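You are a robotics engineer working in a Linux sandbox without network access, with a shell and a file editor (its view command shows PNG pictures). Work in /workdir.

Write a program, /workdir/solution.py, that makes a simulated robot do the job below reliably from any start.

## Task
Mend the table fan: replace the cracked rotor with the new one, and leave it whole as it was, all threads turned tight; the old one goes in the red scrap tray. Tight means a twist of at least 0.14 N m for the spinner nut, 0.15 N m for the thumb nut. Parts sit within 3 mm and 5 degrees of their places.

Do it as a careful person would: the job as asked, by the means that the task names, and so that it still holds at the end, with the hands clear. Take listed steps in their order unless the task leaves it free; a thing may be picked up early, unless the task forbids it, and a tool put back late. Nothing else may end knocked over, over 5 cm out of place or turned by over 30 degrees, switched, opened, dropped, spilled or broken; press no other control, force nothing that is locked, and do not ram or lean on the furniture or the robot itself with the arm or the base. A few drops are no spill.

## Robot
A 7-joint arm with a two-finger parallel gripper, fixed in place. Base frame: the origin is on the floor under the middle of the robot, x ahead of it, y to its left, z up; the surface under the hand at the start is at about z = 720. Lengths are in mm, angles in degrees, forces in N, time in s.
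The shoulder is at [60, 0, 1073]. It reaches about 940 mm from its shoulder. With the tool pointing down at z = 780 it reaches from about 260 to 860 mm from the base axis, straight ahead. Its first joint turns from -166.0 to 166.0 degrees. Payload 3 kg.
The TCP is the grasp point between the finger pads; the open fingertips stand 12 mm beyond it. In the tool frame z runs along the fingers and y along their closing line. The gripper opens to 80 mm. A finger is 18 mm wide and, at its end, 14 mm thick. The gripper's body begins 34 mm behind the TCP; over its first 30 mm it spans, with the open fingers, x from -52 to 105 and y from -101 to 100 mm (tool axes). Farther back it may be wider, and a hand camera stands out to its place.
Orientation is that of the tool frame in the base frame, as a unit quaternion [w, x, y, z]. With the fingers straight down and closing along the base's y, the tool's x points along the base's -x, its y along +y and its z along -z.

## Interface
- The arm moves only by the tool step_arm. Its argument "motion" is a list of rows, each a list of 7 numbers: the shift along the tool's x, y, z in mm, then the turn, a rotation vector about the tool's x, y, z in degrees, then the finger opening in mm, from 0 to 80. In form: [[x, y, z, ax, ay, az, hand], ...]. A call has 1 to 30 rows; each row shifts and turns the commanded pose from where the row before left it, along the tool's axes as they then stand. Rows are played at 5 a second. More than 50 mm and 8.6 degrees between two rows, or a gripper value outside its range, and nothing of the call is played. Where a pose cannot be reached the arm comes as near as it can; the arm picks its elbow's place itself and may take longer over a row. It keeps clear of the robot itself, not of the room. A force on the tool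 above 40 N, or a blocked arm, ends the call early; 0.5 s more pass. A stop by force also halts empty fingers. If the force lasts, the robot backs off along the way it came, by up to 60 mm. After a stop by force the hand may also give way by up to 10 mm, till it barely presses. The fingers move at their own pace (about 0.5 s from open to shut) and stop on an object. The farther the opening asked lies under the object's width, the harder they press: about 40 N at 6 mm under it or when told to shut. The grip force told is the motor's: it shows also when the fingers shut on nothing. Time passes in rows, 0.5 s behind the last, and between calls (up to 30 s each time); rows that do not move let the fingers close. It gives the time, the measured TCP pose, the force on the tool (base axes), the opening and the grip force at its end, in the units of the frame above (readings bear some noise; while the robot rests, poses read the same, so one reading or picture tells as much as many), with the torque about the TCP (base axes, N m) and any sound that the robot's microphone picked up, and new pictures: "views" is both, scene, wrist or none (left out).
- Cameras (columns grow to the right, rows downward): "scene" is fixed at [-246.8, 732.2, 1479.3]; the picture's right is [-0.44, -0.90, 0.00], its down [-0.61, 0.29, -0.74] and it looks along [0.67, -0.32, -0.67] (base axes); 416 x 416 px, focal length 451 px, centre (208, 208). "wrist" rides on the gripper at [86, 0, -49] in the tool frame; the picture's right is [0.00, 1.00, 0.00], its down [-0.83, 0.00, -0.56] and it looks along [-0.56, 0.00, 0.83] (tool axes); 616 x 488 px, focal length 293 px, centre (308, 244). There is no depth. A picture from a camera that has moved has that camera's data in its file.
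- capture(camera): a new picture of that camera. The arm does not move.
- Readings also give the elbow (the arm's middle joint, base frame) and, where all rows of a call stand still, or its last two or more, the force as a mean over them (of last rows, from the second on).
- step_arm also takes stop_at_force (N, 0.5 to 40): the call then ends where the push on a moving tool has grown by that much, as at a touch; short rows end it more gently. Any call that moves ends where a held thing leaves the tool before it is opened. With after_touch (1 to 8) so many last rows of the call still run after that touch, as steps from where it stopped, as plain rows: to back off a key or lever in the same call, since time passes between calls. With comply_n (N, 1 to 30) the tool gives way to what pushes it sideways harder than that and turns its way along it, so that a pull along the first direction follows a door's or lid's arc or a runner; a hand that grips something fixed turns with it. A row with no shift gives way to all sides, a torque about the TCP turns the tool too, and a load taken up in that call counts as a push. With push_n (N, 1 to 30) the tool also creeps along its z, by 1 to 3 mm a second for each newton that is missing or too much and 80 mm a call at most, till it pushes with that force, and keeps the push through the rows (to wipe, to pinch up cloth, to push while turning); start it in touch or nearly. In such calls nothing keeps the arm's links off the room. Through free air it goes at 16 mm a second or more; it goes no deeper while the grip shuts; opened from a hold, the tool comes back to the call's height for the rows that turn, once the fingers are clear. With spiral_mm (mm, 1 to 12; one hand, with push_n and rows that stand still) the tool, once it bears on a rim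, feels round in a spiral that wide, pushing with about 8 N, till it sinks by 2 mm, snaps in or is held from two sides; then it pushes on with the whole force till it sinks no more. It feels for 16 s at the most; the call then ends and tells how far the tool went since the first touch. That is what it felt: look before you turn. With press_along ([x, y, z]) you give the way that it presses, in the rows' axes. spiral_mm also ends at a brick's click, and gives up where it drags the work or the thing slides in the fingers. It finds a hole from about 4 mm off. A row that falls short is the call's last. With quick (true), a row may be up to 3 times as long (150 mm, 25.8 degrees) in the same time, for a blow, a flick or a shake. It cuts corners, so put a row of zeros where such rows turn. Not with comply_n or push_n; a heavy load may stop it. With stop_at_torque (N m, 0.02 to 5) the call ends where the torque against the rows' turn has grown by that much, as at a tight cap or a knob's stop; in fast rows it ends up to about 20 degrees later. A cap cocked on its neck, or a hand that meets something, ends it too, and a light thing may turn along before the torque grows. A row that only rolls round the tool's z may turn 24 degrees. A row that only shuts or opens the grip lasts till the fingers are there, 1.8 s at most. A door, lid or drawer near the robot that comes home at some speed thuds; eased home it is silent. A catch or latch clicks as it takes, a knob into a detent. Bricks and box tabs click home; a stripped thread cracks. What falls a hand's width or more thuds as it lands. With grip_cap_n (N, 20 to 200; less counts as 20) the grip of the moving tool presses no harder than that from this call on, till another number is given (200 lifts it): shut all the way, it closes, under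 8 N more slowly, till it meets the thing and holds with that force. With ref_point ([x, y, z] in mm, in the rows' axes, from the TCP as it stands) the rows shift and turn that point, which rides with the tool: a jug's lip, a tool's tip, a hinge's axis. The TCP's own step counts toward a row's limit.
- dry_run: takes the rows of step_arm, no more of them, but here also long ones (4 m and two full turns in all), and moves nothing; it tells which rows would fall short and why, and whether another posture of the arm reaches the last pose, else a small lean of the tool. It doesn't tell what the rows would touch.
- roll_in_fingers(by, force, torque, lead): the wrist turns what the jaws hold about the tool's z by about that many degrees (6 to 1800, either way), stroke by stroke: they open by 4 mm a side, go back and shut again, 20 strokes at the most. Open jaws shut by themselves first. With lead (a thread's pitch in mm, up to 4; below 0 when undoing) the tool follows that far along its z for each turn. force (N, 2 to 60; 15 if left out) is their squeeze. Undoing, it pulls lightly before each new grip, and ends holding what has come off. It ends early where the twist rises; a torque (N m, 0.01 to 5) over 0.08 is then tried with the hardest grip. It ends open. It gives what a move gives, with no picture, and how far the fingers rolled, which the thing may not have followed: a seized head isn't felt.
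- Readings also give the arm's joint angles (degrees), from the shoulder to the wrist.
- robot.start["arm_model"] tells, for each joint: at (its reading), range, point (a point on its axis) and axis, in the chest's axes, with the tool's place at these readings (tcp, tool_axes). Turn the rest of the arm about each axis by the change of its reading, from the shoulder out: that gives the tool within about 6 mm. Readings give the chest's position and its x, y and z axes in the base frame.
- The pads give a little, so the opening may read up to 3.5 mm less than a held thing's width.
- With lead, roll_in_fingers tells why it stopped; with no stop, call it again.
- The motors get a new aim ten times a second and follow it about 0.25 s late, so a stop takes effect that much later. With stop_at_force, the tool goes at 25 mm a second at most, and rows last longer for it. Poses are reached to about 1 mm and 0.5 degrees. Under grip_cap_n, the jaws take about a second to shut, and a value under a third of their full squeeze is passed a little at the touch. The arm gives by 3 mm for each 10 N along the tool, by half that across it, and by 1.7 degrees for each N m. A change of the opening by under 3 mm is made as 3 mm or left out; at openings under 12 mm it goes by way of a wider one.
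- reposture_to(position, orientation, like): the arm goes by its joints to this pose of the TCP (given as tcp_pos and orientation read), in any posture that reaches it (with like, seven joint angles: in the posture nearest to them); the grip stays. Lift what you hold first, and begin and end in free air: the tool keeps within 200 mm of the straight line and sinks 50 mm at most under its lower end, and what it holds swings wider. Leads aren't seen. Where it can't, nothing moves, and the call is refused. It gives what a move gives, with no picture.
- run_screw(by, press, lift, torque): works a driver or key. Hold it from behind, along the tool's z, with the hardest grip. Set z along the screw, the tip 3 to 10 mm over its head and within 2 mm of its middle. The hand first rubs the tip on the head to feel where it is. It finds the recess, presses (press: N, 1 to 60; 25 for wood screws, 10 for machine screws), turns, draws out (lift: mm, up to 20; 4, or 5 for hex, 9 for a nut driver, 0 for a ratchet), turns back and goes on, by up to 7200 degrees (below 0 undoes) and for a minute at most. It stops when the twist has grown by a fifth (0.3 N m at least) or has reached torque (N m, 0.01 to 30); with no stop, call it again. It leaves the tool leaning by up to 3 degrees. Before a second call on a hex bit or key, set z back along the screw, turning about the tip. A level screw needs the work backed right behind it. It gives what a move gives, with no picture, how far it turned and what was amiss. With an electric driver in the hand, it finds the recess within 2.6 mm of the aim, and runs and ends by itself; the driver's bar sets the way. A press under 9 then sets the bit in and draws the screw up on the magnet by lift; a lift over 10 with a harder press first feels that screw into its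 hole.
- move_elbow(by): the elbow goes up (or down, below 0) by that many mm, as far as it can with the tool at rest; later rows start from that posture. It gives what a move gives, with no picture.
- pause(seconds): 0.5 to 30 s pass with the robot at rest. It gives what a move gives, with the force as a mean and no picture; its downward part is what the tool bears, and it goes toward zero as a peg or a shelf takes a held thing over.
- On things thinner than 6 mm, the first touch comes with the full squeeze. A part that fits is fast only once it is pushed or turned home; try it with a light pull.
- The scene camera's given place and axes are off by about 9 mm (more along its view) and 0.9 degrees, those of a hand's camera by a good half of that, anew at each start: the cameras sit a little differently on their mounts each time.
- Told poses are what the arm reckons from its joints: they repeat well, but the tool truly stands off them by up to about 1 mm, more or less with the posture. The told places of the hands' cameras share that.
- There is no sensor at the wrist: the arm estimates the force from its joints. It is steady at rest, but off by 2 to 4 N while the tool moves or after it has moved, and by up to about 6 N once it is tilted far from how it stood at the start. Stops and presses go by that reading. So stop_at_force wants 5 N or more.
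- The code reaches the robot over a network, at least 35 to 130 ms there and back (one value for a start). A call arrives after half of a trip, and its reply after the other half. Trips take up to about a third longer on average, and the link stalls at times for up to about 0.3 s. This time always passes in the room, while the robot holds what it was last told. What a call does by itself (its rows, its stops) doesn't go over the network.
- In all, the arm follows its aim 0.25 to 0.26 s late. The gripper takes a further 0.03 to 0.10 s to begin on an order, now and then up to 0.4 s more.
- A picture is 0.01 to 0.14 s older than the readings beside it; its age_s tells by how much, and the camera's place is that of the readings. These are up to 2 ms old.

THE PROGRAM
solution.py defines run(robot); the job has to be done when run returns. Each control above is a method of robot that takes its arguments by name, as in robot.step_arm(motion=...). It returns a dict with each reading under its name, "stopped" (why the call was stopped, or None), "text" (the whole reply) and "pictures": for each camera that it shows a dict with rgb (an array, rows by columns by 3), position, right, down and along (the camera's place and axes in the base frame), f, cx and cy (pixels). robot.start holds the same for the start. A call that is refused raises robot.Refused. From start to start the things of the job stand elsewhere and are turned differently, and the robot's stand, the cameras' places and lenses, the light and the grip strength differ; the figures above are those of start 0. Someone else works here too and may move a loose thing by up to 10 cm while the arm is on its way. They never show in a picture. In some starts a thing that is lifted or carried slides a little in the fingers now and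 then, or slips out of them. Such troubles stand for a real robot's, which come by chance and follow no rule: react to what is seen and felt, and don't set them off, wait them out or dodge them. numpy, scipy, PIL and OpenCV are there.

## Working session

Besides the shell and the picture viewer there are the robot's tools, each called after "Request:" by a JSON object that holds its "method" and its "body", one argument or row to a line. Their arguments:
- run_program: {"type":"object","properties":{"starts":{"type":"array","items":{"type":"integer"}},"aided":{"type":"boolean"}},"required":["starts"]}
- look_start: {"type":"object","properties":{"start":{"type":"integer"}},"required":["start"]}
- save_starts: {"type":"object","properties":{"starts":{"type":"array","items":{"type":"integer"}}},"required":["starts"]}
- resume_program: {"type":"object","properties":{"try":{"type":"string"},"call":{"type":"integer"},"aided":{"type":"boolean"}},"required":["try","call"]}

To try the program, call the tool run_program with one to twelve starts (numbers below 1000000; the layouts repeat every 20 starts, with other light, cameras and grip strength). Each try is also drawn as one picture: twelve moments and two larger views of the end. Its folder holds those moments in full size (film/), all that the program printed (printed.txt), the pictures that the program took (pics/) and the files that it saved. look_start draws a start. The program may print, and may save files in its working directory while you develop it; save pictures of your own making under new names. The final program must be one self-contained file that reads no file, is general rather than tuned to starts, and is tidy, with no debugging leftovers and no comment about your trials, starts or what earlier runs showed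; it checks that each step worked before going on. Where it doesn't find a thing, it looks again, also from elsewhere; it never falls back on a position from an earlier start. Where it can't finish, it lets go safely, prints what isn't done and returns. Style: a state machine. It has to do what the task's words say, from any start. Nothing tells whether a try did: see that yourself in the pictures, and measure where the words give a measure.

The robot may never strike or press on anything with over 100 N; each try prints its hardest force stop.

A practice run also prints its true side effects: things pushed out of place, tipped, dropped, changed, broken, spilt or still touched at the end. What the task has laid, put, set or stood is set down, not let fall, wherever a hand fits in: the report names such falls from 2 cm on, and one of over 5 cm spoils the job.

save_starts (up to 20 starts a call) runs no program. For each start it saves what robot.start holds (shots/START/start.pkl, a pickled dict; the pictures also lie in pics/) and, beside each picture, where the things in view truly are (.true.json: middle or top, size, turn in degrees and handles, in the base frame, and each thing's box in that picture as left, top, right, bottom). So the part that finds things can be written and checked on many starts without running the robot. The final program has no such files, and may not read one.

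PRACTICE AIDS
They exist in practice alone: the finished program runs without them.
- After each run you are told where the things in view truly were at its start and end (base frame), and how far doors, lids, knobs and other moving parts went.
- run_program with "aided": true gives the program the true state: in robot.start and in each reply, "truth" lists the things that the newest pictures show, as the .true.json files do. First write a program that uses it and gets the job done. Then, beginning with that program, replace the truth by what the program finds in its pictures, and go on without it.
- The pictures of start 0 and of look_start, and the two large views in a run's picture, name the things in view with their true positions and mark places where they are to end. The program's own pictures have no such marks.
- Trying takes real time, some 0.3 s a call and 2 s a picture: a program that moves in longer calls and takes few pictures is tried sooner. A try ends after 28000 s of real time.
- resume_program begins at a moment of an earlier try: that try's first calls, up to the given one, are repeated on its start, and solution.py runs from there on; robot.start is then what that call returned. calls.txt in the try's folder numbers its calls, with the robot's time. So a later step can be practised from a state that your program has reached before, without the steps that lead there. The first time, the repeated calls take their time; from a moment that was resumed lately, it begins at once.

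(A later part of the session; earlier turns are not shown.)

```bash
cd /workdir && ls && ls src dev runs && cat src/a_base.py
```

```text
dev
pics
runs
shots
solution.py
src
start0
tmp
dev:
ba.py
e1.py
e2.py
e3.py
e4.py
e5.py
e6.py
g1.py
g2.py
g3.py
geo.py
k1.py
k2.py
k3.py
k4.py
k5.py
k6.py
mont.py
t1.py
t2.py
v0.py
xlib.py

runs:
002_start7
003_start7
004_start7
005_start7
006_start1
006_start13
006_start7
007_start1
007_start13
007_start14
007_start17
007_start7
007_start9

src:
a_base.py
"""Mend the table fan: swap its cracked rotor for the new one and close it up tight.

All parts are found with the wrist camera, by fitting their known outlines to the
edges in a picture. A pose is (x, y, z, tilt about x, tilt about y, yaw) in mm and
degrees. A part's origin is the middle of its underside; the fan's is the middle of
its housing's rim, with x toward a stud; the hand's is the TCP, with z up along the
fingers and x the way the camera looks.
"""
from dataclasses import dataclass
from typing import Callable, Optional

import cv2
import numpy as np
from scipy.ndimage import map_coordinates
from scipy.optimize import least_squares
from scipy.spatial.transform import Rotation

# The robot.
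SHOULDER = np.array([60.0, 0.0])
TABLE_Z = 720.0         # as told; measured when the camera is calibrated
EASY_REACH = 770.0      # from the shoulder's axis, with the fingers upright at the table
FINGER_TIP = 9.9        # where the pads are seen to end beyond the TCP

# The fan.
RIM_HEIGHT = 135.0      # housing's rim over the table
FAN_RADIUS = 130.0      # over its lugs and pivots
FAN_TOP = 40.0          # grille's knob over the rim
STUD_CIRCLE = 114.0
TRAY_FLOOR = 4.0

UP = np.array([0.0, 0.0, 1.0])
ORIGIN = np.zeros(6)
FLIP = np.diag([-1.0, 1.0, -1.0])   # between the hand's axes and the tool's


class Trouble(Exception):
    """A step cannot be finished."""


class Slipped(Exception):
    """The part has left the fingers."""


# --------------------------------------------------------------------- poses

def unit(v):
    return v / np.maximum(np.linalg.norm(v, axis=-1, keepdims=True), 1e-9)


def radial(degrees):
    a = np.radians(degrees)
    return np.stack([np.cos(a), np.sin(a), np.zeros_like(a)], -1)


def wrap(angle, period=360.0):
    return (angle + period / 2) % period - period / 2


def heading(v):
    return np.degrees(np.arctan2(v[1], v[0]))


def bearing(place):
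    return heading(place[:2] - SHOULDER)


def apart(a, b):
    return np.linalg.norm(np.asarray(a)[..., :2] - np.asarray(b)[..., :2], axis=-1)


def upright(place, z, yaw=0.0):
    return np.array([place[0], place[1], z, 0.0, 0.0, yaw])


def raised(pose, dz):
    return pose + [0, 0, dz, 0, 0, 0]


def tilt_of(pose):
    return np.hypot(pose[3], pose[4])


def turn(yaw):
    c, s = np.cos(np.radians(yaw)), np.sin(np.radians(yaw))
    return np.array([[c, -s, 0], [s, c, 0], [0, 0, 1]])


def axes_of(pose):
    return cv2.Rodrigues(np.radians([pose[3], pose[4], 0.0]))[0] @ turn(pose[5])


def pose_of(origin, axes, near_yaw):
    yaw = heading([axes[0, 0] + axes[1, 1], axes[1, 0] - axes[0, 1]])
    tilt = Rotation.from_matrix(axes @ turn(-yaw)).as_rotvec(degrees=True)
    return np.r_[origin, tilt[:2], near_yaw + wrap(yaw - near_yaw)]


def points_of(pose, points):
    return pose[:3] + np.asarray(points) @ axes_of(pose).T


def compose(a, b):
    return pose_of(points_of(a, b[:3]), axes_of(a) @ axes_of(b), a[5] + b[5])


def invert(pose):
    back = axes_of(pose).T
    return pose_of(-back @ pose[:3], back, -pose[5])


def relative(frame, pose):
    return compose(invert(frame), pose)


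# ------------------------------------------------------------------ outlines
# An outline is a function of the eye's place in the part's axes. It gives a list
# of (points, tangents, cue): the cue falls from the left of a tangent to its right.

CUES = {
    "white": (0.0, 0.3, 0.7),
    "light": (0.33, 0.34, 0.33),
    "dark": (-0.33, -0.34, -0.33),
    "teal": (-1.0, 0.5, 0.5),
    "red": (0.7, -0.7, 0.0),
    "yellow": (0.1, 0.9, -0.8),
}


def arc(radius, z, angles, cue, centre=(0, 0, 0), way=1):
    out = radial(angles)
    points = centre + out * np.reshape(radius, (-1, 1)) + UP * np.reshape(z, (-1, 1))
    return points, way * np.cross(UP, out), cue


def line(a, b, count, cue, way=1):
    a, b = np.asarray(a, float), np.asarray(b, float)
    return np.linspace(a, b, count), np.tile(way * unit(b - a), (count, 1)), cue


def rod(eye, points, tangents, radius, cue):
    side = radius * unit(np.cross(tangents, eye - points))
    return np.r_[points + side, points - side], np.r_[tangents, -tangents], cue


def near_side(eye, radius):
    """Middle and half width, in degrees, of the side of an upright cylinder that the eye sees."""
    return heading(eye), np.degrees(np.arccos(min(1.0, radius / np.hypot(*eye[:2]))))


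def flanks(eye, radius, low, high, cue):
    middle, half = near_side(eye, radius)
    feet = [(way, radius * radial(middle + way * half)) for way in (1, -1)]
    return [line(foot + UP * low, foot + UP * high, 6, cue, way) for way, foot in feet]


def rim_angles(eye):
    """Angles round the rim between the studs, and where its outer wall faces the eye."""
    angles = np.arange(0.0, 360.0, 3.0)
    angles = angles[abs(wrap(angles, 120)) > 9]
    return angles, radial(angles) @ eye > 101


def grille_rim(eye):
    angles, wall = rim_angles(eye)
    return [arc(np.where(wall, 101.4, 101.8), np.where(wall, -0.7, 5.65), angles, "white")]


def grille_outline(eye):
    spokes = np.arange(24) * 15.0
    out = radial(spokes)
    steep = out[apart(out * 85, eye) < 1.1 * eye[2]]
    edges = grille_rim(eye) + [rod(eye, *arc(59.8, 19.55, spokes + 7.5, "")[:2], 1.24, "white")]
    for wires, radii, z70, slope in ((steep, (89, 85, 81), 21.95, -0.641),
                                     (out, (70, 66, 54, 48), 19.05, -0.055)):
        points = np.concatenate([wires * r + UP * (z70 + slope * (r - 70)) for r in radii])
        edges.append(rod(eye, points, np.tile(unit(wires + UP * slope), (len(radii), 1)), 1.28, "white"))
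    return edges


def eyelet_outline(eye):
    edges = []
    for angle in (0.0, 120.0, 240.0):
        centre = STUD_CIRCLE * radial(angle)
        round_it = angle + np.linspace(-110, 110, 15)
        wall = radial(round_it) @ (eye - centre) > 11
        edges.append(arc(11.0, np.where(wall, 0.0, 4.0), round_it, "white", centre))
    return edges


def housing_outline(eye):
    angles, wall = rim_angles(eye)
    edges = [arc(100.3, 0, angles[~wall], "teal"), arc(100.3, 0, angles[wall], "light"),
             arc(95.3, 0, np.arange(0.0, 360.0, 3.0), "light", way=-1)]
    return edges + lug_outline(eye)


def lug_outline(eye):
    edges = []
    for out in radial(np.array([0.0, 120.0, 240.0])):
        for way in (1, -1):
            side = way * np.cross(UP, out)
            inner, z = (109, -7.5) if eye @ side > 9 else (104, -2.0)
            ends = [out * r + side * 9.15 + UP * z for r in (inner, 115)]
            points, tangents, cue = line(*ends, 12, "teal", -way)
            edges.append((points + 1.4 * unit(np.cross(tangents, eye - points)), tangents, cue))
    return edges


def nut_outline(eye):
    middle, half = near_side(eye, 11.0)
    shoulders = np.r_[np.linspace(45, half, 4), np.linspace(-half, -45, 4)]
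    return flanks(eye, 11.0, 5, 14, "dark") + [
        arc(11.0, 15.0, middle + np.linspace(half, 360 - half, 25), "dark"),
        arc(11.0, 4.3, middle + shoulders, "dark"),
        arc(8.5, 0.0, middle + np.linspace(-35, 35, 9), "dark"),
        arc(3.05, 14.45, np.arange(0.0, 360.0, 20.0), "dark")]


def seated_nuts_outline(eye):
    seats = STUD_CIRCLE * radial(np.array([0.0, 120.0, 240.0])) + UP * 4
    return [(points + seat, tangents, cue) for seat in seats
            for points, tangents, cue in nut_outline(eye - seat)]


def spinner_outline(eye):
    middle, half = near_side(eye, 15.4)
    return flanks(eye, 15.4, 1, 11, "dark") + [
        arc(15.4, 0.25, middle + np.linspace(-half, half, 31), "dark"),
        arc(15.1, 15.6, middle + np.linspace(135, 225, 15), "dark")]


BLADE = np.array([[36.3, -22.6, 4.1], [59.2, -30.2, 4.0], [69.8, -27.3, 5.4],
                  [84.1, -10.8, 10.0], [87.2, 2.5, 13.2], [83.2, 16.0, 16.9],
                  [69.7, 27.5, 21.5], [62.2, 26.9, 22.9], [40.5, 13.5, 23.0]])


def rotor_outline(cue):
    steps = np.diff(BLADE, axis=0)
    points = np.concatenate([BLADE[:-1] + share * steps for share in (0.25, 0.5, 0.75)])
    tangents = np.tile(unit(steps), (3, 1))
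    points, tangents = (np.concatenate([v @ turn(72 * k).T for k in range(5)]) for v in (points, tangents))

    def outline(eye):
        at_hub_top = points + (eye - points) * ((34 - points[:, 2]) / (eye[2] - points[:, 2]))[:, None]
        seen = apart(at_hub_top, ORIGIN) > 24
        return [(points[seen], tangents[seen], cue), arc(4.25, 37.3, np.arange(0.0, 360.0, 15.0), "dark")]
    return outline


def tray_outline(eye):
    edges = []
    for out in radial(np.arange(4) * 90.0):
        wall = eye @ out > 108 + 0.07 * eye[2]
        middle = out * 108 + UP * 1.7 if wall else out * 110.5 + UP * 33.5
        side = 90 * np.cross(UP, out)
        edges.append(line(middle - side, middle + side, 20, "red"))
    return edges


def pad_outline(opening):
    def outline(_eye):
        edges = []
        for way in (1, -1):
            y = way * (opening / 2 + np.array([2.5, 7.5, 9.35]))
            edges.append(line((-9, y[0], -FINGER_TIP), (-9, y[1], -FINGER_TIP), 8, "dark", -way))
            edges.append(line((-9, y[2], -7), (-9, y[2], 4), 8, "dark", -way))
        return edges
    return outline


# A blot is a rough top view for the first search: 1 where the cue is high, -1 where it is low.

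def band(r, low, high):
    return ((r >= low) & (r < high)).astype(float)


def disc_blot(radius):
    return lambda r, _a: band(r, 0, radius) - band(r, radius + 8, radius + 14)


def grille_blot(r, _a):
    return band(r, 94, 102) - band(r, 84, 91) - band(r, 105, 111)


def housing_blot(r, _a):
    return band(r, 88, 99) - band(r, 102, 112)


def rotor_blot(r, a):
    off = abs(wrap(a, 72))
    return (band(r, 0, 20) + band(r, 40, 80) * (band(off, 0, 16) - band(off, 29, 37))
            - band(r, 93, 101) / 2)


def tray_blot(r, a):
    depth = r * np.cos(np.radians(wrap(a, 90)))
    return band(depth, 90, 108) - band(depth, 115, 133)


@dataclass(frozen=True)
class Look:
    """What a thing looks like."""
    outline: Callable
    blot: Callable
    cue: str
    level: float        # height of the blot over the thing's origin
    size: float         # half width of the blot
    period: float = 0   # the turn that repeats the blot; 0 for a round one


NUT_LOOK = Look(nut_outline, disc_blot(10), "dark", 8, 26)
SPINNER_LOOK = Look(spinner_outline, disc_blot(15), "dark", 9, 30)
GRILLE_LOOK = Look(grille_outline, grille_blot, "white", 4, 112)
HOUSING_LOOK = Look(housing_outline, housing_blot, "teal", 0, 112)
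NEW_ROTOR_LOOK = Look(rotor_outline("white"), rotor_blot, "white", 14, 102, 72)
OLD_ROTOR_LOOK = Look(rotor_outline("yellow"), rotor_blot, "yellow", 14, 102, 72)
TRAY_LOOK = Look(tray_outline, tray_blot, "red", 28, 170, 90)


# -------------------------------------------------------------------- vision

FINGER_HULL = np.array([[-10, -1, -11], [-10, 16, -11], [10, -1, -11], [10, -1, 9],
                        [-10, -1, 9], [10, 24, 34], [-11, 44, 34], [-11, 18, 8]], float)


class View:
    """A wrist picture, with the hand's pose and the camera's corrected place."""

    def __init__(self, picture, hand, opening, mount):
        self.hand, self.opening = hand, opening
        self.image = cv2.GaussianBlur(picture["rgb"].astype(np.float32), (0, 0), 0.7)
        self.focal = picture["f"]
        self.centre = np.array([picture["cx"], picture["cy"]]) - 0.5
        self.told_eye = np.array(picture["position"], float)
        self.told_axes = np.array([picture["right"], picture["down"], picture["along"]], float).T
        self.cues = {}
        self.remount(mount)
        self.mask_fingers()

    def remount(self, mount):
        self.eye = self.told_eye + self.told_axes @ mount[:3]
        self.axes = self.told_axes @ cv2.Rodrigues(np.radians(mount[3:]))[0]

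    def mask_fingers(self):
        self.clear = np.zeros(self.image.shape[:2], np.uint8)
        self.clear[3:-3, 3:-3] = 1
        for way in (1, -1):
            hull = (FINGER_HULL + [0, self.opening / 2, 0]) * [1, way, 1]
            corners = np.round(self.project(points_of(self.hand, hull))).astype(np.int32)
            cv2.fillConvexPoly(self.clear, cv2.convexHull(corners), 0)

    def project(self, points):
        p = (points - self.eye) @ self.axes
        return p[..., :2] / np.maximum(p[..., 2:], 1e-3) * self.focal + self.centre

    def shows(self, pixels):
        index = np.clip(np.round(pixels), 0, np.array(self.clear.shape[::-1]) - 1).astype(int)
        return self.clear[index[..., 1], index[..., 0]] > 0

    def cue(self, name):
        if name not in self.cues:
            self.cues[name] = self.image @ np.array(CUES[name], np.float32)
        return self.cues[name]

    def from_above(self, xs, ys, z):
        """Log colours on a level grid (rows along y), and where they are seen."""
        x, y = np.meshgrid(xs, ys)
        pixels = np.clip(self.project(np.dstack([x, y, np.full_like(x, z)])), -9, 9999).astype(np.float32)
        colours = cv2.remap(self.image, pixels[..., 0], pixels[..., 1], cv2.INTER_LINEAR)
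        return np.log(colours + 8), self.shows(pixels)


class Edges:
    """The picture's edges next to an outline, sought up to reach pixels to each side."""

    def __init__(self, view, outline, pose, reach, behind_fingers=False):
        self.view, self.scale = view, max(reach / 4, 0.5)
        axes = axes_of(pose)
        steps = np.arange(-reach - 1, reach + 1.01, 0.5)
        found = []
        for points, tangents, cue in outline((view.eye - pose[:3]) @ axes):
            world = pose[:3] + points @ axes.T
            at = view.project(world)
            along = unit(view.project(world + 0.1 * tangents @ axes.T) - at)
            seen = view.shows(at) | behind_fingers
            at, across = at[seen], np.c_[-along[:, 1], along[:, 0]][seen]
            probes = at[:, None] + across[:, None] * steps[:, None]
            values = map_coordinates(view.cue(cue), [probes[..., 1], probes[..., 0]], order=1, mode="nearest")
            fall = values[:, :-2] - values[:, 2:]
            before, here, after = fall[:, :-2], fall[:, 1:-1], fall[:, 2:]
            peak = (here >= before) & (here > after) & (view.shows(probes[:, 2:-2]) | behind_fingers)
            merit = peak * np.sqrt(np.maximum(here, 0)) * (1 - 0.4 * (steps[2:-2] / reach) ** 2)
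            best = np.arange(len(at)), merit.argmax(1)
            bend = np.minimum(before[best] - 2 * here[best] + after[best], -1e-6)
            shift = steps[2:-2][best[1]] + np.clip(0.25 * (before[best] - after[best]) / bend, -0.5, 0.5)
            weight = (merit[best] > 0) * np.clip((here[best] - 2) / 8, 0, 1)
            found.append((points[seen], at + across * shift[:, None], across, weight))
        self.points, self.pixels, self.across, self.weight = (np.concatenate(c) for c in zip(*found))

    def misses(self, pose):
        return ((self.view.project(points_of(pose, self.points)) - self.pixels) * self.across).sum(1)

    def costs(self, pose):
        """Robust residuals. Neighbouring points err alike, so all count as a dozen."""
        miss = self.misses(pose) / self.scale
        return np.sign(miss) * np.sqrt(self.weight * np.log1p(miss ** 2) * 12 / max(len(miss), 12))

    def support(self, pose):
        """The share of the outline in view that lies on an edge."""
        return np.sum((self.weight > 0.3) & (abs(self.misses(pose)) < 1.5)) / max(len(self.weight), 20)


def support(view, outline, pose):
    return Edges(view, outline, pose, 2).support(pose)


def fit(view, outline, guess, spread, frame=ORIGIN, reaches=(8, 4, 2)):
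    """Pose (in frame) that lays the outline on the picture's edges, and its support.

    spread tells how far each number may be off the guess; 0 holds it.
    """
    spread = np.array(spread, float)
    free = spread > 0
    pose = guess.copy()

    def costs(values):
        pose[free] = values
        return np.r_[edges.costs(compose(frame, pose)), (values - guess[free]) / spread[free]]

    for reach in reaches:
        edges = Edges(view, outline, compose(frame, pose), reach)
        pose[free] = least_squares(costs, pose[free], max_nfev=12).x
    return pose, edges.support(compose(frame, pose))


def blot_cue(colours, name):
    red, green, blue = np.moveaxis(colours, -1, 0)
    return {"white": lambda: colours.min(-1), "dark": lambda: -colours.max(-1),
            "teal": lambda: green - red, "red": lambda: red - green,
            "yellow": lambda: 2 * green - red / 2 - blue}[name]()


def scan(view, look, near, z, span, count=4):
    """Rough poses, best first, for a thing standing at height z within span of a place."""
    step = 2.0 if look.size < 150 else 4.0
    inner, outer = int(look.size / step), int((span + look.size) / step)
    offsets = np.arange(-outer, outer + 1) * step
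    colours, seen = view.from_above(near[0] + offsets, near[1] + offsets, z + look.level)
    if not seen.any():
        return []
    values, seen = (blot_cue(colours, look.cue) * seen).astype(np.float32), seen.astype(np.float32)
    x, y = np.meshgrid(*[np.arange(-inner, inner + 1) * step] * 2)
    yaws = np.arange(0.0, look.period or 1, 6.0)
    scores = []
    for yaw in yaws:
        blot = look.blot(np.hypot(x, y), heading([x, y]) - yaw)
        means, cover = [], 1.0
        for side in (np.maximum(blot, 0), np.maximum(-blot, 0)):
            side = (side / side.sum()).astype(np.float32)
            share = cv2.matchTemplate(seen, side, cv2.TM_CCORR)
            means.append(cv2.matchTemplate(values, side, cv2.TM_CCORR) / np.maximum(share, 1e-3))
            cover = np.minimum(cover, share)
        scores.append((means[0] - means[1]) * np.clip(2.5 * cover - 0.5, 0, 1))
    score, best_yaw = np.max(scores, 0), yaws[np.argmax(scores, 0)]
    poses = []
    for _ in range(count):
        row, col = np.unravel_index(score.argmax(), score.shape)
        if score[row, col] < 0.08:
            break
        poses.append(upright(near[:2] + offsets[[col + inner, row + inner]], z, best_yaw[row, col]))
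        cv2.circle(score, (int(col), int(row)), 8, 0, -1)
    return poses


def best_turn(view, outline, pose, turns):
    poses = [pose + [0, 0, 0, 0, 0, angle] for angle in turns]
    return max(poses, key=lambda p: support(view, outline, p))


def refine(view, look, rough, loose=1.0, studs=eyelet_outline):
    """Exact pose from a rough one. loose widens the play in height and tilt."""
    spread = (10, 10, 0.7 * loose, 0.25 * loose, 0.25 * loose, 4 if look.period else 0)
    if look is GRILLE_LOOK:
        rough, _ = fit(view, grille_rim, rough, spread, reaches=(14, 8, 4))
        rough = best_turn(view, grille_outline, rough, np.arange(0, 15, 1.0))
        pose, share = fit(view, grille_outline, rough, spread[:5] + (2,), reaches=(4, 3, 2))
        return best_turn(view, studs, pose, np.arange(0, 120, 15)), share
    if look is HOUSING_LOOK:
        rough, _ = fit(view, housing_outline, rough, spread, reaches=(12, 6))
        rough = best_turn(view, lug_outline, rough, np.arange(0, 120, 1.0))
        spread = spread[:5] + (2,)
    return fit(view, look.outline, rough, spread, reaches=(12, 6, 3, 2))


def find(view, look, near, z, span, **options):
    """Poses of the things of this look that stand upright at height z, best first."""
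    fits = [refine(view, look, rough, **options) for rough in scan(view, look, near, z, span)]
    return [pose for pose, share in sorted(fits, key=lambda f: -f[1]) if share > 0.55]


def calibrate(views, grilles):
    """The camera's offset on its mount and the fan's pose, from the grille's fitted poses."""
    marks = 100 * radial(np.arange(4) * 90.0)
    sights = [(points_of(pose, marks) - view.eye) @ view.axes for view, pose in zip(views, grilles)]
    pads = []

    def costs(values):
        mount, fan = values[:6], values[6:]
        parts = [mount / [5, 5, 5, 1, 1, 1], fan[3:5] / 0.15, [(fan[2] - TABLE_Z - RIM_HEIGHT) / 2]]
        for view, sight in zip(views, sights):
            view.remount(mount)
            parts.append((view.eye + sight @ view.axes.T - points_of(fan, marks)).ravel() / 0.35)
        return np.concatenate(parts + [0.6 * edges.costs(edges.view.hand) for edges in pads])

    values = least_squares(costs, np.r_[ORIGIN, grilles[0]]).x
    for reach in (8, 3) if len(views) > 2 else ():
        costs(values)
        pads = [Edges(view, pad_outline(view.opening), view.hand, reach, True) for view in views]
        values = least_squares(costs, values).x
    error = 0.35 * np.std(costs(values)[9:9 + marks.size * len(views)])
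    for view in views:
        view.mask_fingers()
    return values[:6], values[6:], error
```

```bash
cd /workdir && cat dev/xlib.py && cat dev/e6.py
```

```text
import numpy as np, cv2, pickle, time
from scipy.spatial.transform import Rotation as Rot

def down(yaw):
    return Rot.from_euler('z', yaw, degrees=True).as_matrix() @ np.diag([-1., 1., -1.])
class X:
    def __init__(s, robot):
        s.r = robot; s.take(robot.start); s.sync(); s.g = min(80, robot.start['gripper_width']); s.t0=time.time()
    def take(s, o):
        s.o = o; s.p = np.array(o['tcp_pos'], float); q = o['orientation']
        s.R = Rot.from_quat([*q[1:], q[0]]).as_matrix(); return o
    def sync(s):
        s.cp, s.cR = s.p.copy(), s.R.copy()
    def yaw(s):
        return np.degrees(np.arctan2(-s.cR[1,0], -s.cR[0,0]))
    def step(s, rows, **kw):
        s.g = rows[-1][6]
        o = s.take(s.r.step_arm(motion=[[float(v) for v in r] for r in rows], **kw))
        for r in rows:
            s.cp = s.cp + s.cR @ np.array(r[:3], float); s.cR = s.cR @ Rot.from_rotvec(r[3:6], degrees=True).as_matrix()
        if o['stopped'] or 'push_n' in kw or 'comply_n' in kw: s.sync()
        return o
    def go(s, p, yaw=None, g=None, step=45, **kw):
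        if g is not None: s.g = g
        y0 = s.yaw(); y0 = (y0+90) % 360 - 90
        if yaw is None: yaw = y0
        d = np.asarray(p, float) - s.cp
        n = int(max(1, np.ceil(np.linalg.norm(d) / step), np.ceil(abs(yaw-y0) / 8)))
        Rk = s.cR.copy(); rows = []
        for i in range(1, n+1):
            Rn = down(y0 + (yaw-y0)*i/n); rv = Rot.from_matrix(Rk.T @ Rn).as_rotvec(degrees=True)
            rv *= min(1, 8.5/max(1e-9,np.linalg.norm(rv)))
            rows.append([*(Rk.T @ d / n), *rv, s.g]); Rk = Rk @ Rot.from_rotvec(rv, degrees=True).as_matrix()
        for i in range(0, n, 30):
            o = s.step(rows[i:i+30], **kw)
            if o['stopped']: print('STOP', o['stopped']); break
        return o
    def grip(s, g, n=1, **kw):
        return s.step([[0,0,0,0,0,0,g]]*n, **kw)
    def shot(s, name, cam='wrist'):
        o = s.r.capture(camera=cam); pic = o['pictures'][cam]
        cv2.imwrite(f'x_{name}.png', pic['rgb'][:, :, ::-1])
        pickle.dump(dict(pic=pic, p=s.p, R=s.R, truth=o.get('truth'), g=s.o['gripper_width']), open(f'x_{name}.pkl', 'wb'))
        return o
    def say(s, tag='', name=None):
        o = s.o; ex = ''
        if name:
            T = thing(o, name)
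            if T:
                t = min(T, key=lambda t: np.linalg.norm(np.array(t['centre'][:2]) - s.p[:2])); ex = f"{t['centre']} y{t['yaw']} t{t['tilt']}"
        snd = [l for l in o['text'].split('\n') if 'sound' in l or 'heard' in l]
        print(f"{tag} rt{time.time()-s.t0:.0f} t{o['time_s']} p{o['tcp_pos']} F{o['wrist_force']} Tz{o['wrist_torque'][2]} w{o['gripper_width']} ff{o['finger_force']} j{o['joint angles'][6]:.0f}", o['stopped'] or '', ex, *snd)
def thing(o, name):
    return [x for x in o['truth'] if x['name'] == name]
UV = np.array([[1,1],[-1,1]])/2**.5
def near(x, name, p):
    T = thing(x.o, name)
    if not T:
        x.take({**x.o, 'truth': x.r.capture(camera='wrist')['truth']}); T = thing(x.o, name)
    return min(T, key=lambda t: np.linalg.norm(np.array(t['centre'][:2]) - p[:2]))
def roll(a, g, dz=0, per=24):
    n = int(np.ceil(abs(a)/per-1e-6)); return [[0,0,dz/n,0,0,a/n,g]]*n
def hold(g, dz=0): return [[0,0,dz,0,0,0,g]]
def strokes(x, p, z, a, n, shut, opn, pitch, push=0, **kw):
    d = .7 * x.R.T @ (np.array([*p, z]) - x.p)
    if np.linalg.norm(d) > 8: raise RuntimeError('far')
    rows = (hold(shut) + roll(a, shut, pitch*a/360 + push) + hold(opn) + roll(-a, opn, -push)) * n
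    rows = [list(r) for r in rows]
    if np.linalg.norm(d) > .3: x.cp = x.cp; rows[-1][:3] = np.array(rows[-1][:3]) + d
    return x.step(rows, **kw)
def shot(x, name):
    o = x.shot(name); x.o = {**x.o, 'truth': o['truth']}
def nutxy(x, p):
    return np.array(near(x, 'thumb nut', p)['centre'][:2])
def setdown(x, q, z, name, yaw=None, g=45):
    x.go([*x.cp[:2], 960]); x.go([*q, 960], yaw); x.go([*q, z+10]); shot(x, 'over_'+name); x.go([*q, z-5], stop_at_force=5); x.say('set '+name)
    x.grip(g); x.go([*q, z+70]); shot(x, 'put_'+name); x.go([*q, 960])
def seat(x, p, z, g, name):
    x.go([*p, z+22]); shot(x, 'above_'+name); x.go([*p, z+10]); shot(x, 'above2_'+name)
    x.go([*p, z-3], stop_at_force=5, step=4); x.say('touch '+name); shot(x, 'touch_'+name)
def run(robot):
    x = X(robot); which = round(robot.start['tcp_pos'][0]); var = {360:0, 345:1, 201:2, 43:3, 417:4}.get(which, 5)
    c = np.array(thing(robot.start, 'spinner nut')[0]['centre'][:2]); f = UV.T @ c
    rot = np.array(thing(robot.start, 'new rotor')[0]['handles'][0][:2]); tray = np.array(thing(robot.start, 'fan scrap')[0]['top'][:2])
    cand = np.array([[u, v] for u in range(-560, 560, 10) for v in range(int(f[1]-135), int(f[1]+130), 10)]) @ UV.T
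    D = lambda q: np.linalg.norm(cand - q, axis=1)
    sc = np.min([D(c)-250, D(rot)-210, D(tray)-275, 770-D([60,0]), (cand@UV)[:,1]-f[1]+110, (cand@UV)[:,0]-f[0]+540, f[0]+480-(cand@UV)[:,0]], 0); G = cand[sc.argmax()]; print('grille', G, sc.max())
    spots = []
    for i in range(4):
        sc = np.min([D(c)-215, D(rot)-130, D(tray)-190, D(G)-170, 770-D([60,0]), D([60,0])-330, f[1]+20-(cand@UV)[:,1]] + [D(s)-60 for s in spots], 0)
        spots.append(cand[np.argmin(np.where(sc > 0, D(c), 1e4))])
    print(spots)
    x.go([*c,1000], -20, g=80); shot(x,'cal0'); x.go([*c,1000], 70); shot(x,'cal1'); x.go([*c,1000], 160); shot(x,'cal2'); x.go([*c,940], 225); shot(x,'cal3')
    ANG = [165, -75, 45]; YAW = [165, 105, 45]
    for i in range(3):
        p = nutxy(x, c + 114.3*np.array([np.cos(np.radians(ANG[i])), np.sin(np.radians(ANG[i]))]))
        x.go([*p,940], YAW[i]-48, g=30); x.go([*p,905]); shot(x, f'pre{i}'); x.go([*p,881.5], stop_at_force=8); x.say('down', 'thumb nut')
        for k in range(9):
            strokes(x, p, min(882.3+.7*k, 887), -96, 3, 15, 30, 1); x.say(f'un{k}', 'thumb nut'); p = .5*p + .5*nutxy(x, p)
        x.go([*p, 882]); shot(x, f'off{i}'); x.grip(0); x.step([[0,0,-5,0,0,0,0]]*3, stop_at_force=5); x.say('lift', 'thumb nut')
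        if x.o['stopped']: return
        shot(x, f'lift{i}'); setdown(x, spots[i], 737, f'nut{i}', 60)
    x.go([*c,1000], 45, g=60); shot(x, 'nonuts'); c = np.array(near(x,'front grille',c)['handles'][0][:2])
    x.go([*c,920]); shot(x,'knob0'); x.go([*c,893], stop_at_force=8); x.grip(0); x.say('knob', 'front grille'); shot(x,'knob')
    x.go([*c,912], stop_at_force=10); x.say('up', 'front grille'); shot(x,'gup')
    setdown(x, G, 758, 'grille', g=70)
    x.go([*c,1000], 45, g=80); shot(x,'open0'); x.go([*c,940], 135); shot(x,'open1'); x.go([*c,900], 90, g=42); shot(x,'open2')
    c = np.array(near(x,'spinner nut',c)['centre'][:2]); x.go([*c,866], stop_at_force=8); x.say('spin', 'spinner nut')
    x.grip(0); x.say('grip'); sg = -1
    y0 = near(x,'spinner nut',c)['yaw']; x.step(roll(-24, 0, per=6), stop_at_torque=.3); x.say('try ccw', 'spinner nut'); x.say('', 'cracked rotor'); x.step(roll(-48, 0, per=6), stop_at_torque=.3); x.say('try ccw', 'spinner nut')
    if x.o['stopped']: sg = 1
    x.grip(41); x.go([*c,866], 70+sg*120); zs = []
    for k in range(20):
        t = near(x,'spinner nut',c); zs.append(t['foot_top_z'][1])
        if len(zs) > 3 and zs[-1] <= zs[-4]: break
        strokes(x, c, zs[-1]+2, sg*240, 1, 24, 41, -sg*1.25); x.say(f'sp{k}', 'spinner nut')
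    pitch = 1.25; top = zs[-1]; nsp = len(zs)
    x.go([*c, top+1], 70); shot(x,'spoff'); x.grip(0); x.step([[0,0,-5,0,0,0,0]]*4, stop_at_force=5); x.say('lift', 'spinner nut')
    if x.o['stopped']: return
    shot(x,'splift'); setdown(x, spots[3], 740, 'spinner', 60, g=55)
    x.go([*c,940], 70, g=56); shot(x,'old0'); x.go([*c,885]); shot(x,'old1'); x.go([*c,847], stop_at_force=8); x.grip(0); x.say('old', 'cracked rotor'); shot(x,'old2')
    x.go([*c,910], stop_at_force=25); x.say('oldup', 'cracked rotor'); shot(x,'old3')
    if x.o['stopped']: return
    setdown(x, tray, 763, 'old', 20, g=60)
    x.go([*c,1000], 45, g=80); shot(x,'shaft0'); x.go([*c,940], 135); shot(x,'shaft1'); x.go([*c,895], 70); shot(x,'shaft2'); x.go([*c,895], 160); shot(x,'shaft3'); x.go([*c,960], 90)
    x.go([*rot,960]); shot(x,'new0'); rot = np.array(near(x,'new rotor',rot)['handles'][0][:2])
    x.go([*rot,800], g=56); shot(x,'new1'); x.go([*rot,759], stop_at_force=8); x.grip(0); x.say('new', 'new rotor'); shot(x,'new2')
    x.go([*rot,960]); x.go([*c,960], 70); seat(x, c, 895, 0, 'new')
    x.go([*c, 843], stop_at_force=6); x.say('down', 'new rotor'); shot(x,'newdown')
    if x.p[2] > 850:
        o = x.step(hold(0)*2, push_n=8, spiral_mm=4); x.say('spiral', 'new rotor'); print(o['text'].split('chest axes')[1])
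        x.go([*x.cp[:2], 843], stop_at_force=12); x.say('down', 'new rotor'); shot(x,'newdown2')
    x.grip(56); x.go([*c, 885]); shot(x,'newon'); x.say('on', 'new rotor'); x.go([*c, 960])
    def fetch(q, name, z, g):
        x.go([*q, 960], 60, g=g); x.go([*q, 810]); shot(x, 'fetch0_%d'%q[0]); q = np.array(near(x, name, q)['centre'][:2]); x.go([*q, z], stop_at_force=8); x.grip(0); x.say('got', name); shot(x, 'fetch1_%d'%q[0]); x.go([*q, 960])
    fetch(spots[3], 'spinner nut', 740, 44); x.go([*c, 960], 70-sg*120); seat(x, c, top+1, 0, 'spinner'); x.grip(41)
    for k in range(nsp+3):
        t = near(x,'spinner nut',c)
        strokes(x, c, t['foot_top_z'][1]+2, -sg*240, 1, 24, 41, -sg*1.25, push=var%2, stop_at_torque=.25); x.say(f'in{k}', 'spinner nut')
        if x.o['stopped'] and t['foot_top_z'][1] < 867: break
        if x.o['stopped']: x.grip(41); x.go([*c, x.cp[2]], 70-sg*120)
    for k in range(5):
        x.step(roll(-sg*6, 0, per=3)); x.say('more', 'spinner nut'); x.say('', 'new rotor')
    x.grip(44); x.go([*c, 900]); shot(x,'spon'); x.go([*c, 960])
    x.go([*G, 960], 45, g=60); shot(x,'gfetch0'); t = near(x,'front grille',G); G = np.array(t['handles'][0][:2]); gy = t['yaw']; print(t)
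    x.go([*G, 830]); shot(x,'gfetch1'); x.go([*G, 758], stop_at_force=8); x.grip(0); x.say('got','front grille'); x.go([*G, 960]); shot(x,'gcarry')
    x.go([*c, 960]); shot(x,'gcarry2'); fy = near(x,'teal table fan',c)['yaw']; gy = near(x,'front grille',c)['yaw']; x.go([*c, 940], 45+fy-gy)
    seat(x, c, 893, 0, 'grille'); x.say('', 'front grille'); x.grip(60); x.go([*c, 940]); shot(x,'gon'); x.say('', 'front grille')
    for i in range(3):
        a = np.radians(ANG[i]+fy+45); p = c + 114.3*np.array([np.cos(a), np.sin(a)])
        fetch(spots[i], 'thumb nut', 737, 34); x.go([*p, 960], YAW[i]+48); seat(x, p, 882, 0, f'nut{i}'); x.say('', 'thumb nut')
        if x.p[2] > 884:
            o = x.step(hold(0)*2, push_n=6, spiral_mm=3); x.say('spiral', 'thumb nut'); print(o['text'].split('chest axes')[1])
        x.grip(30); p = x.p[:2].copy(); x.go([*p, 886])
        for k in range(14):
            t = near(x,'thumb nut',p)
            strokes(x, p, max(881.5, t['foot_top_z'][1]+5.5), 96, 3, 15, 30, 1, push=var%2*.7, stop_at_torque=.25); x.say(f'in{k}', 'thumb nut'); p = .5*p + .5*nutxy(x, p)
            if x.o['stopped'] and t['foot_top_z'][1] < 877: break
            if x.o['stopped']: x.grip(30); x.go([*p, x.cp[2]], YAW[i]+48)
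        x.grip(30); x.go([*p, 905]); shot(x, f'done{i}'); x.go([*p, 960])
    x.go([*c,1000], 45, g=80); shot(x,'end')
```

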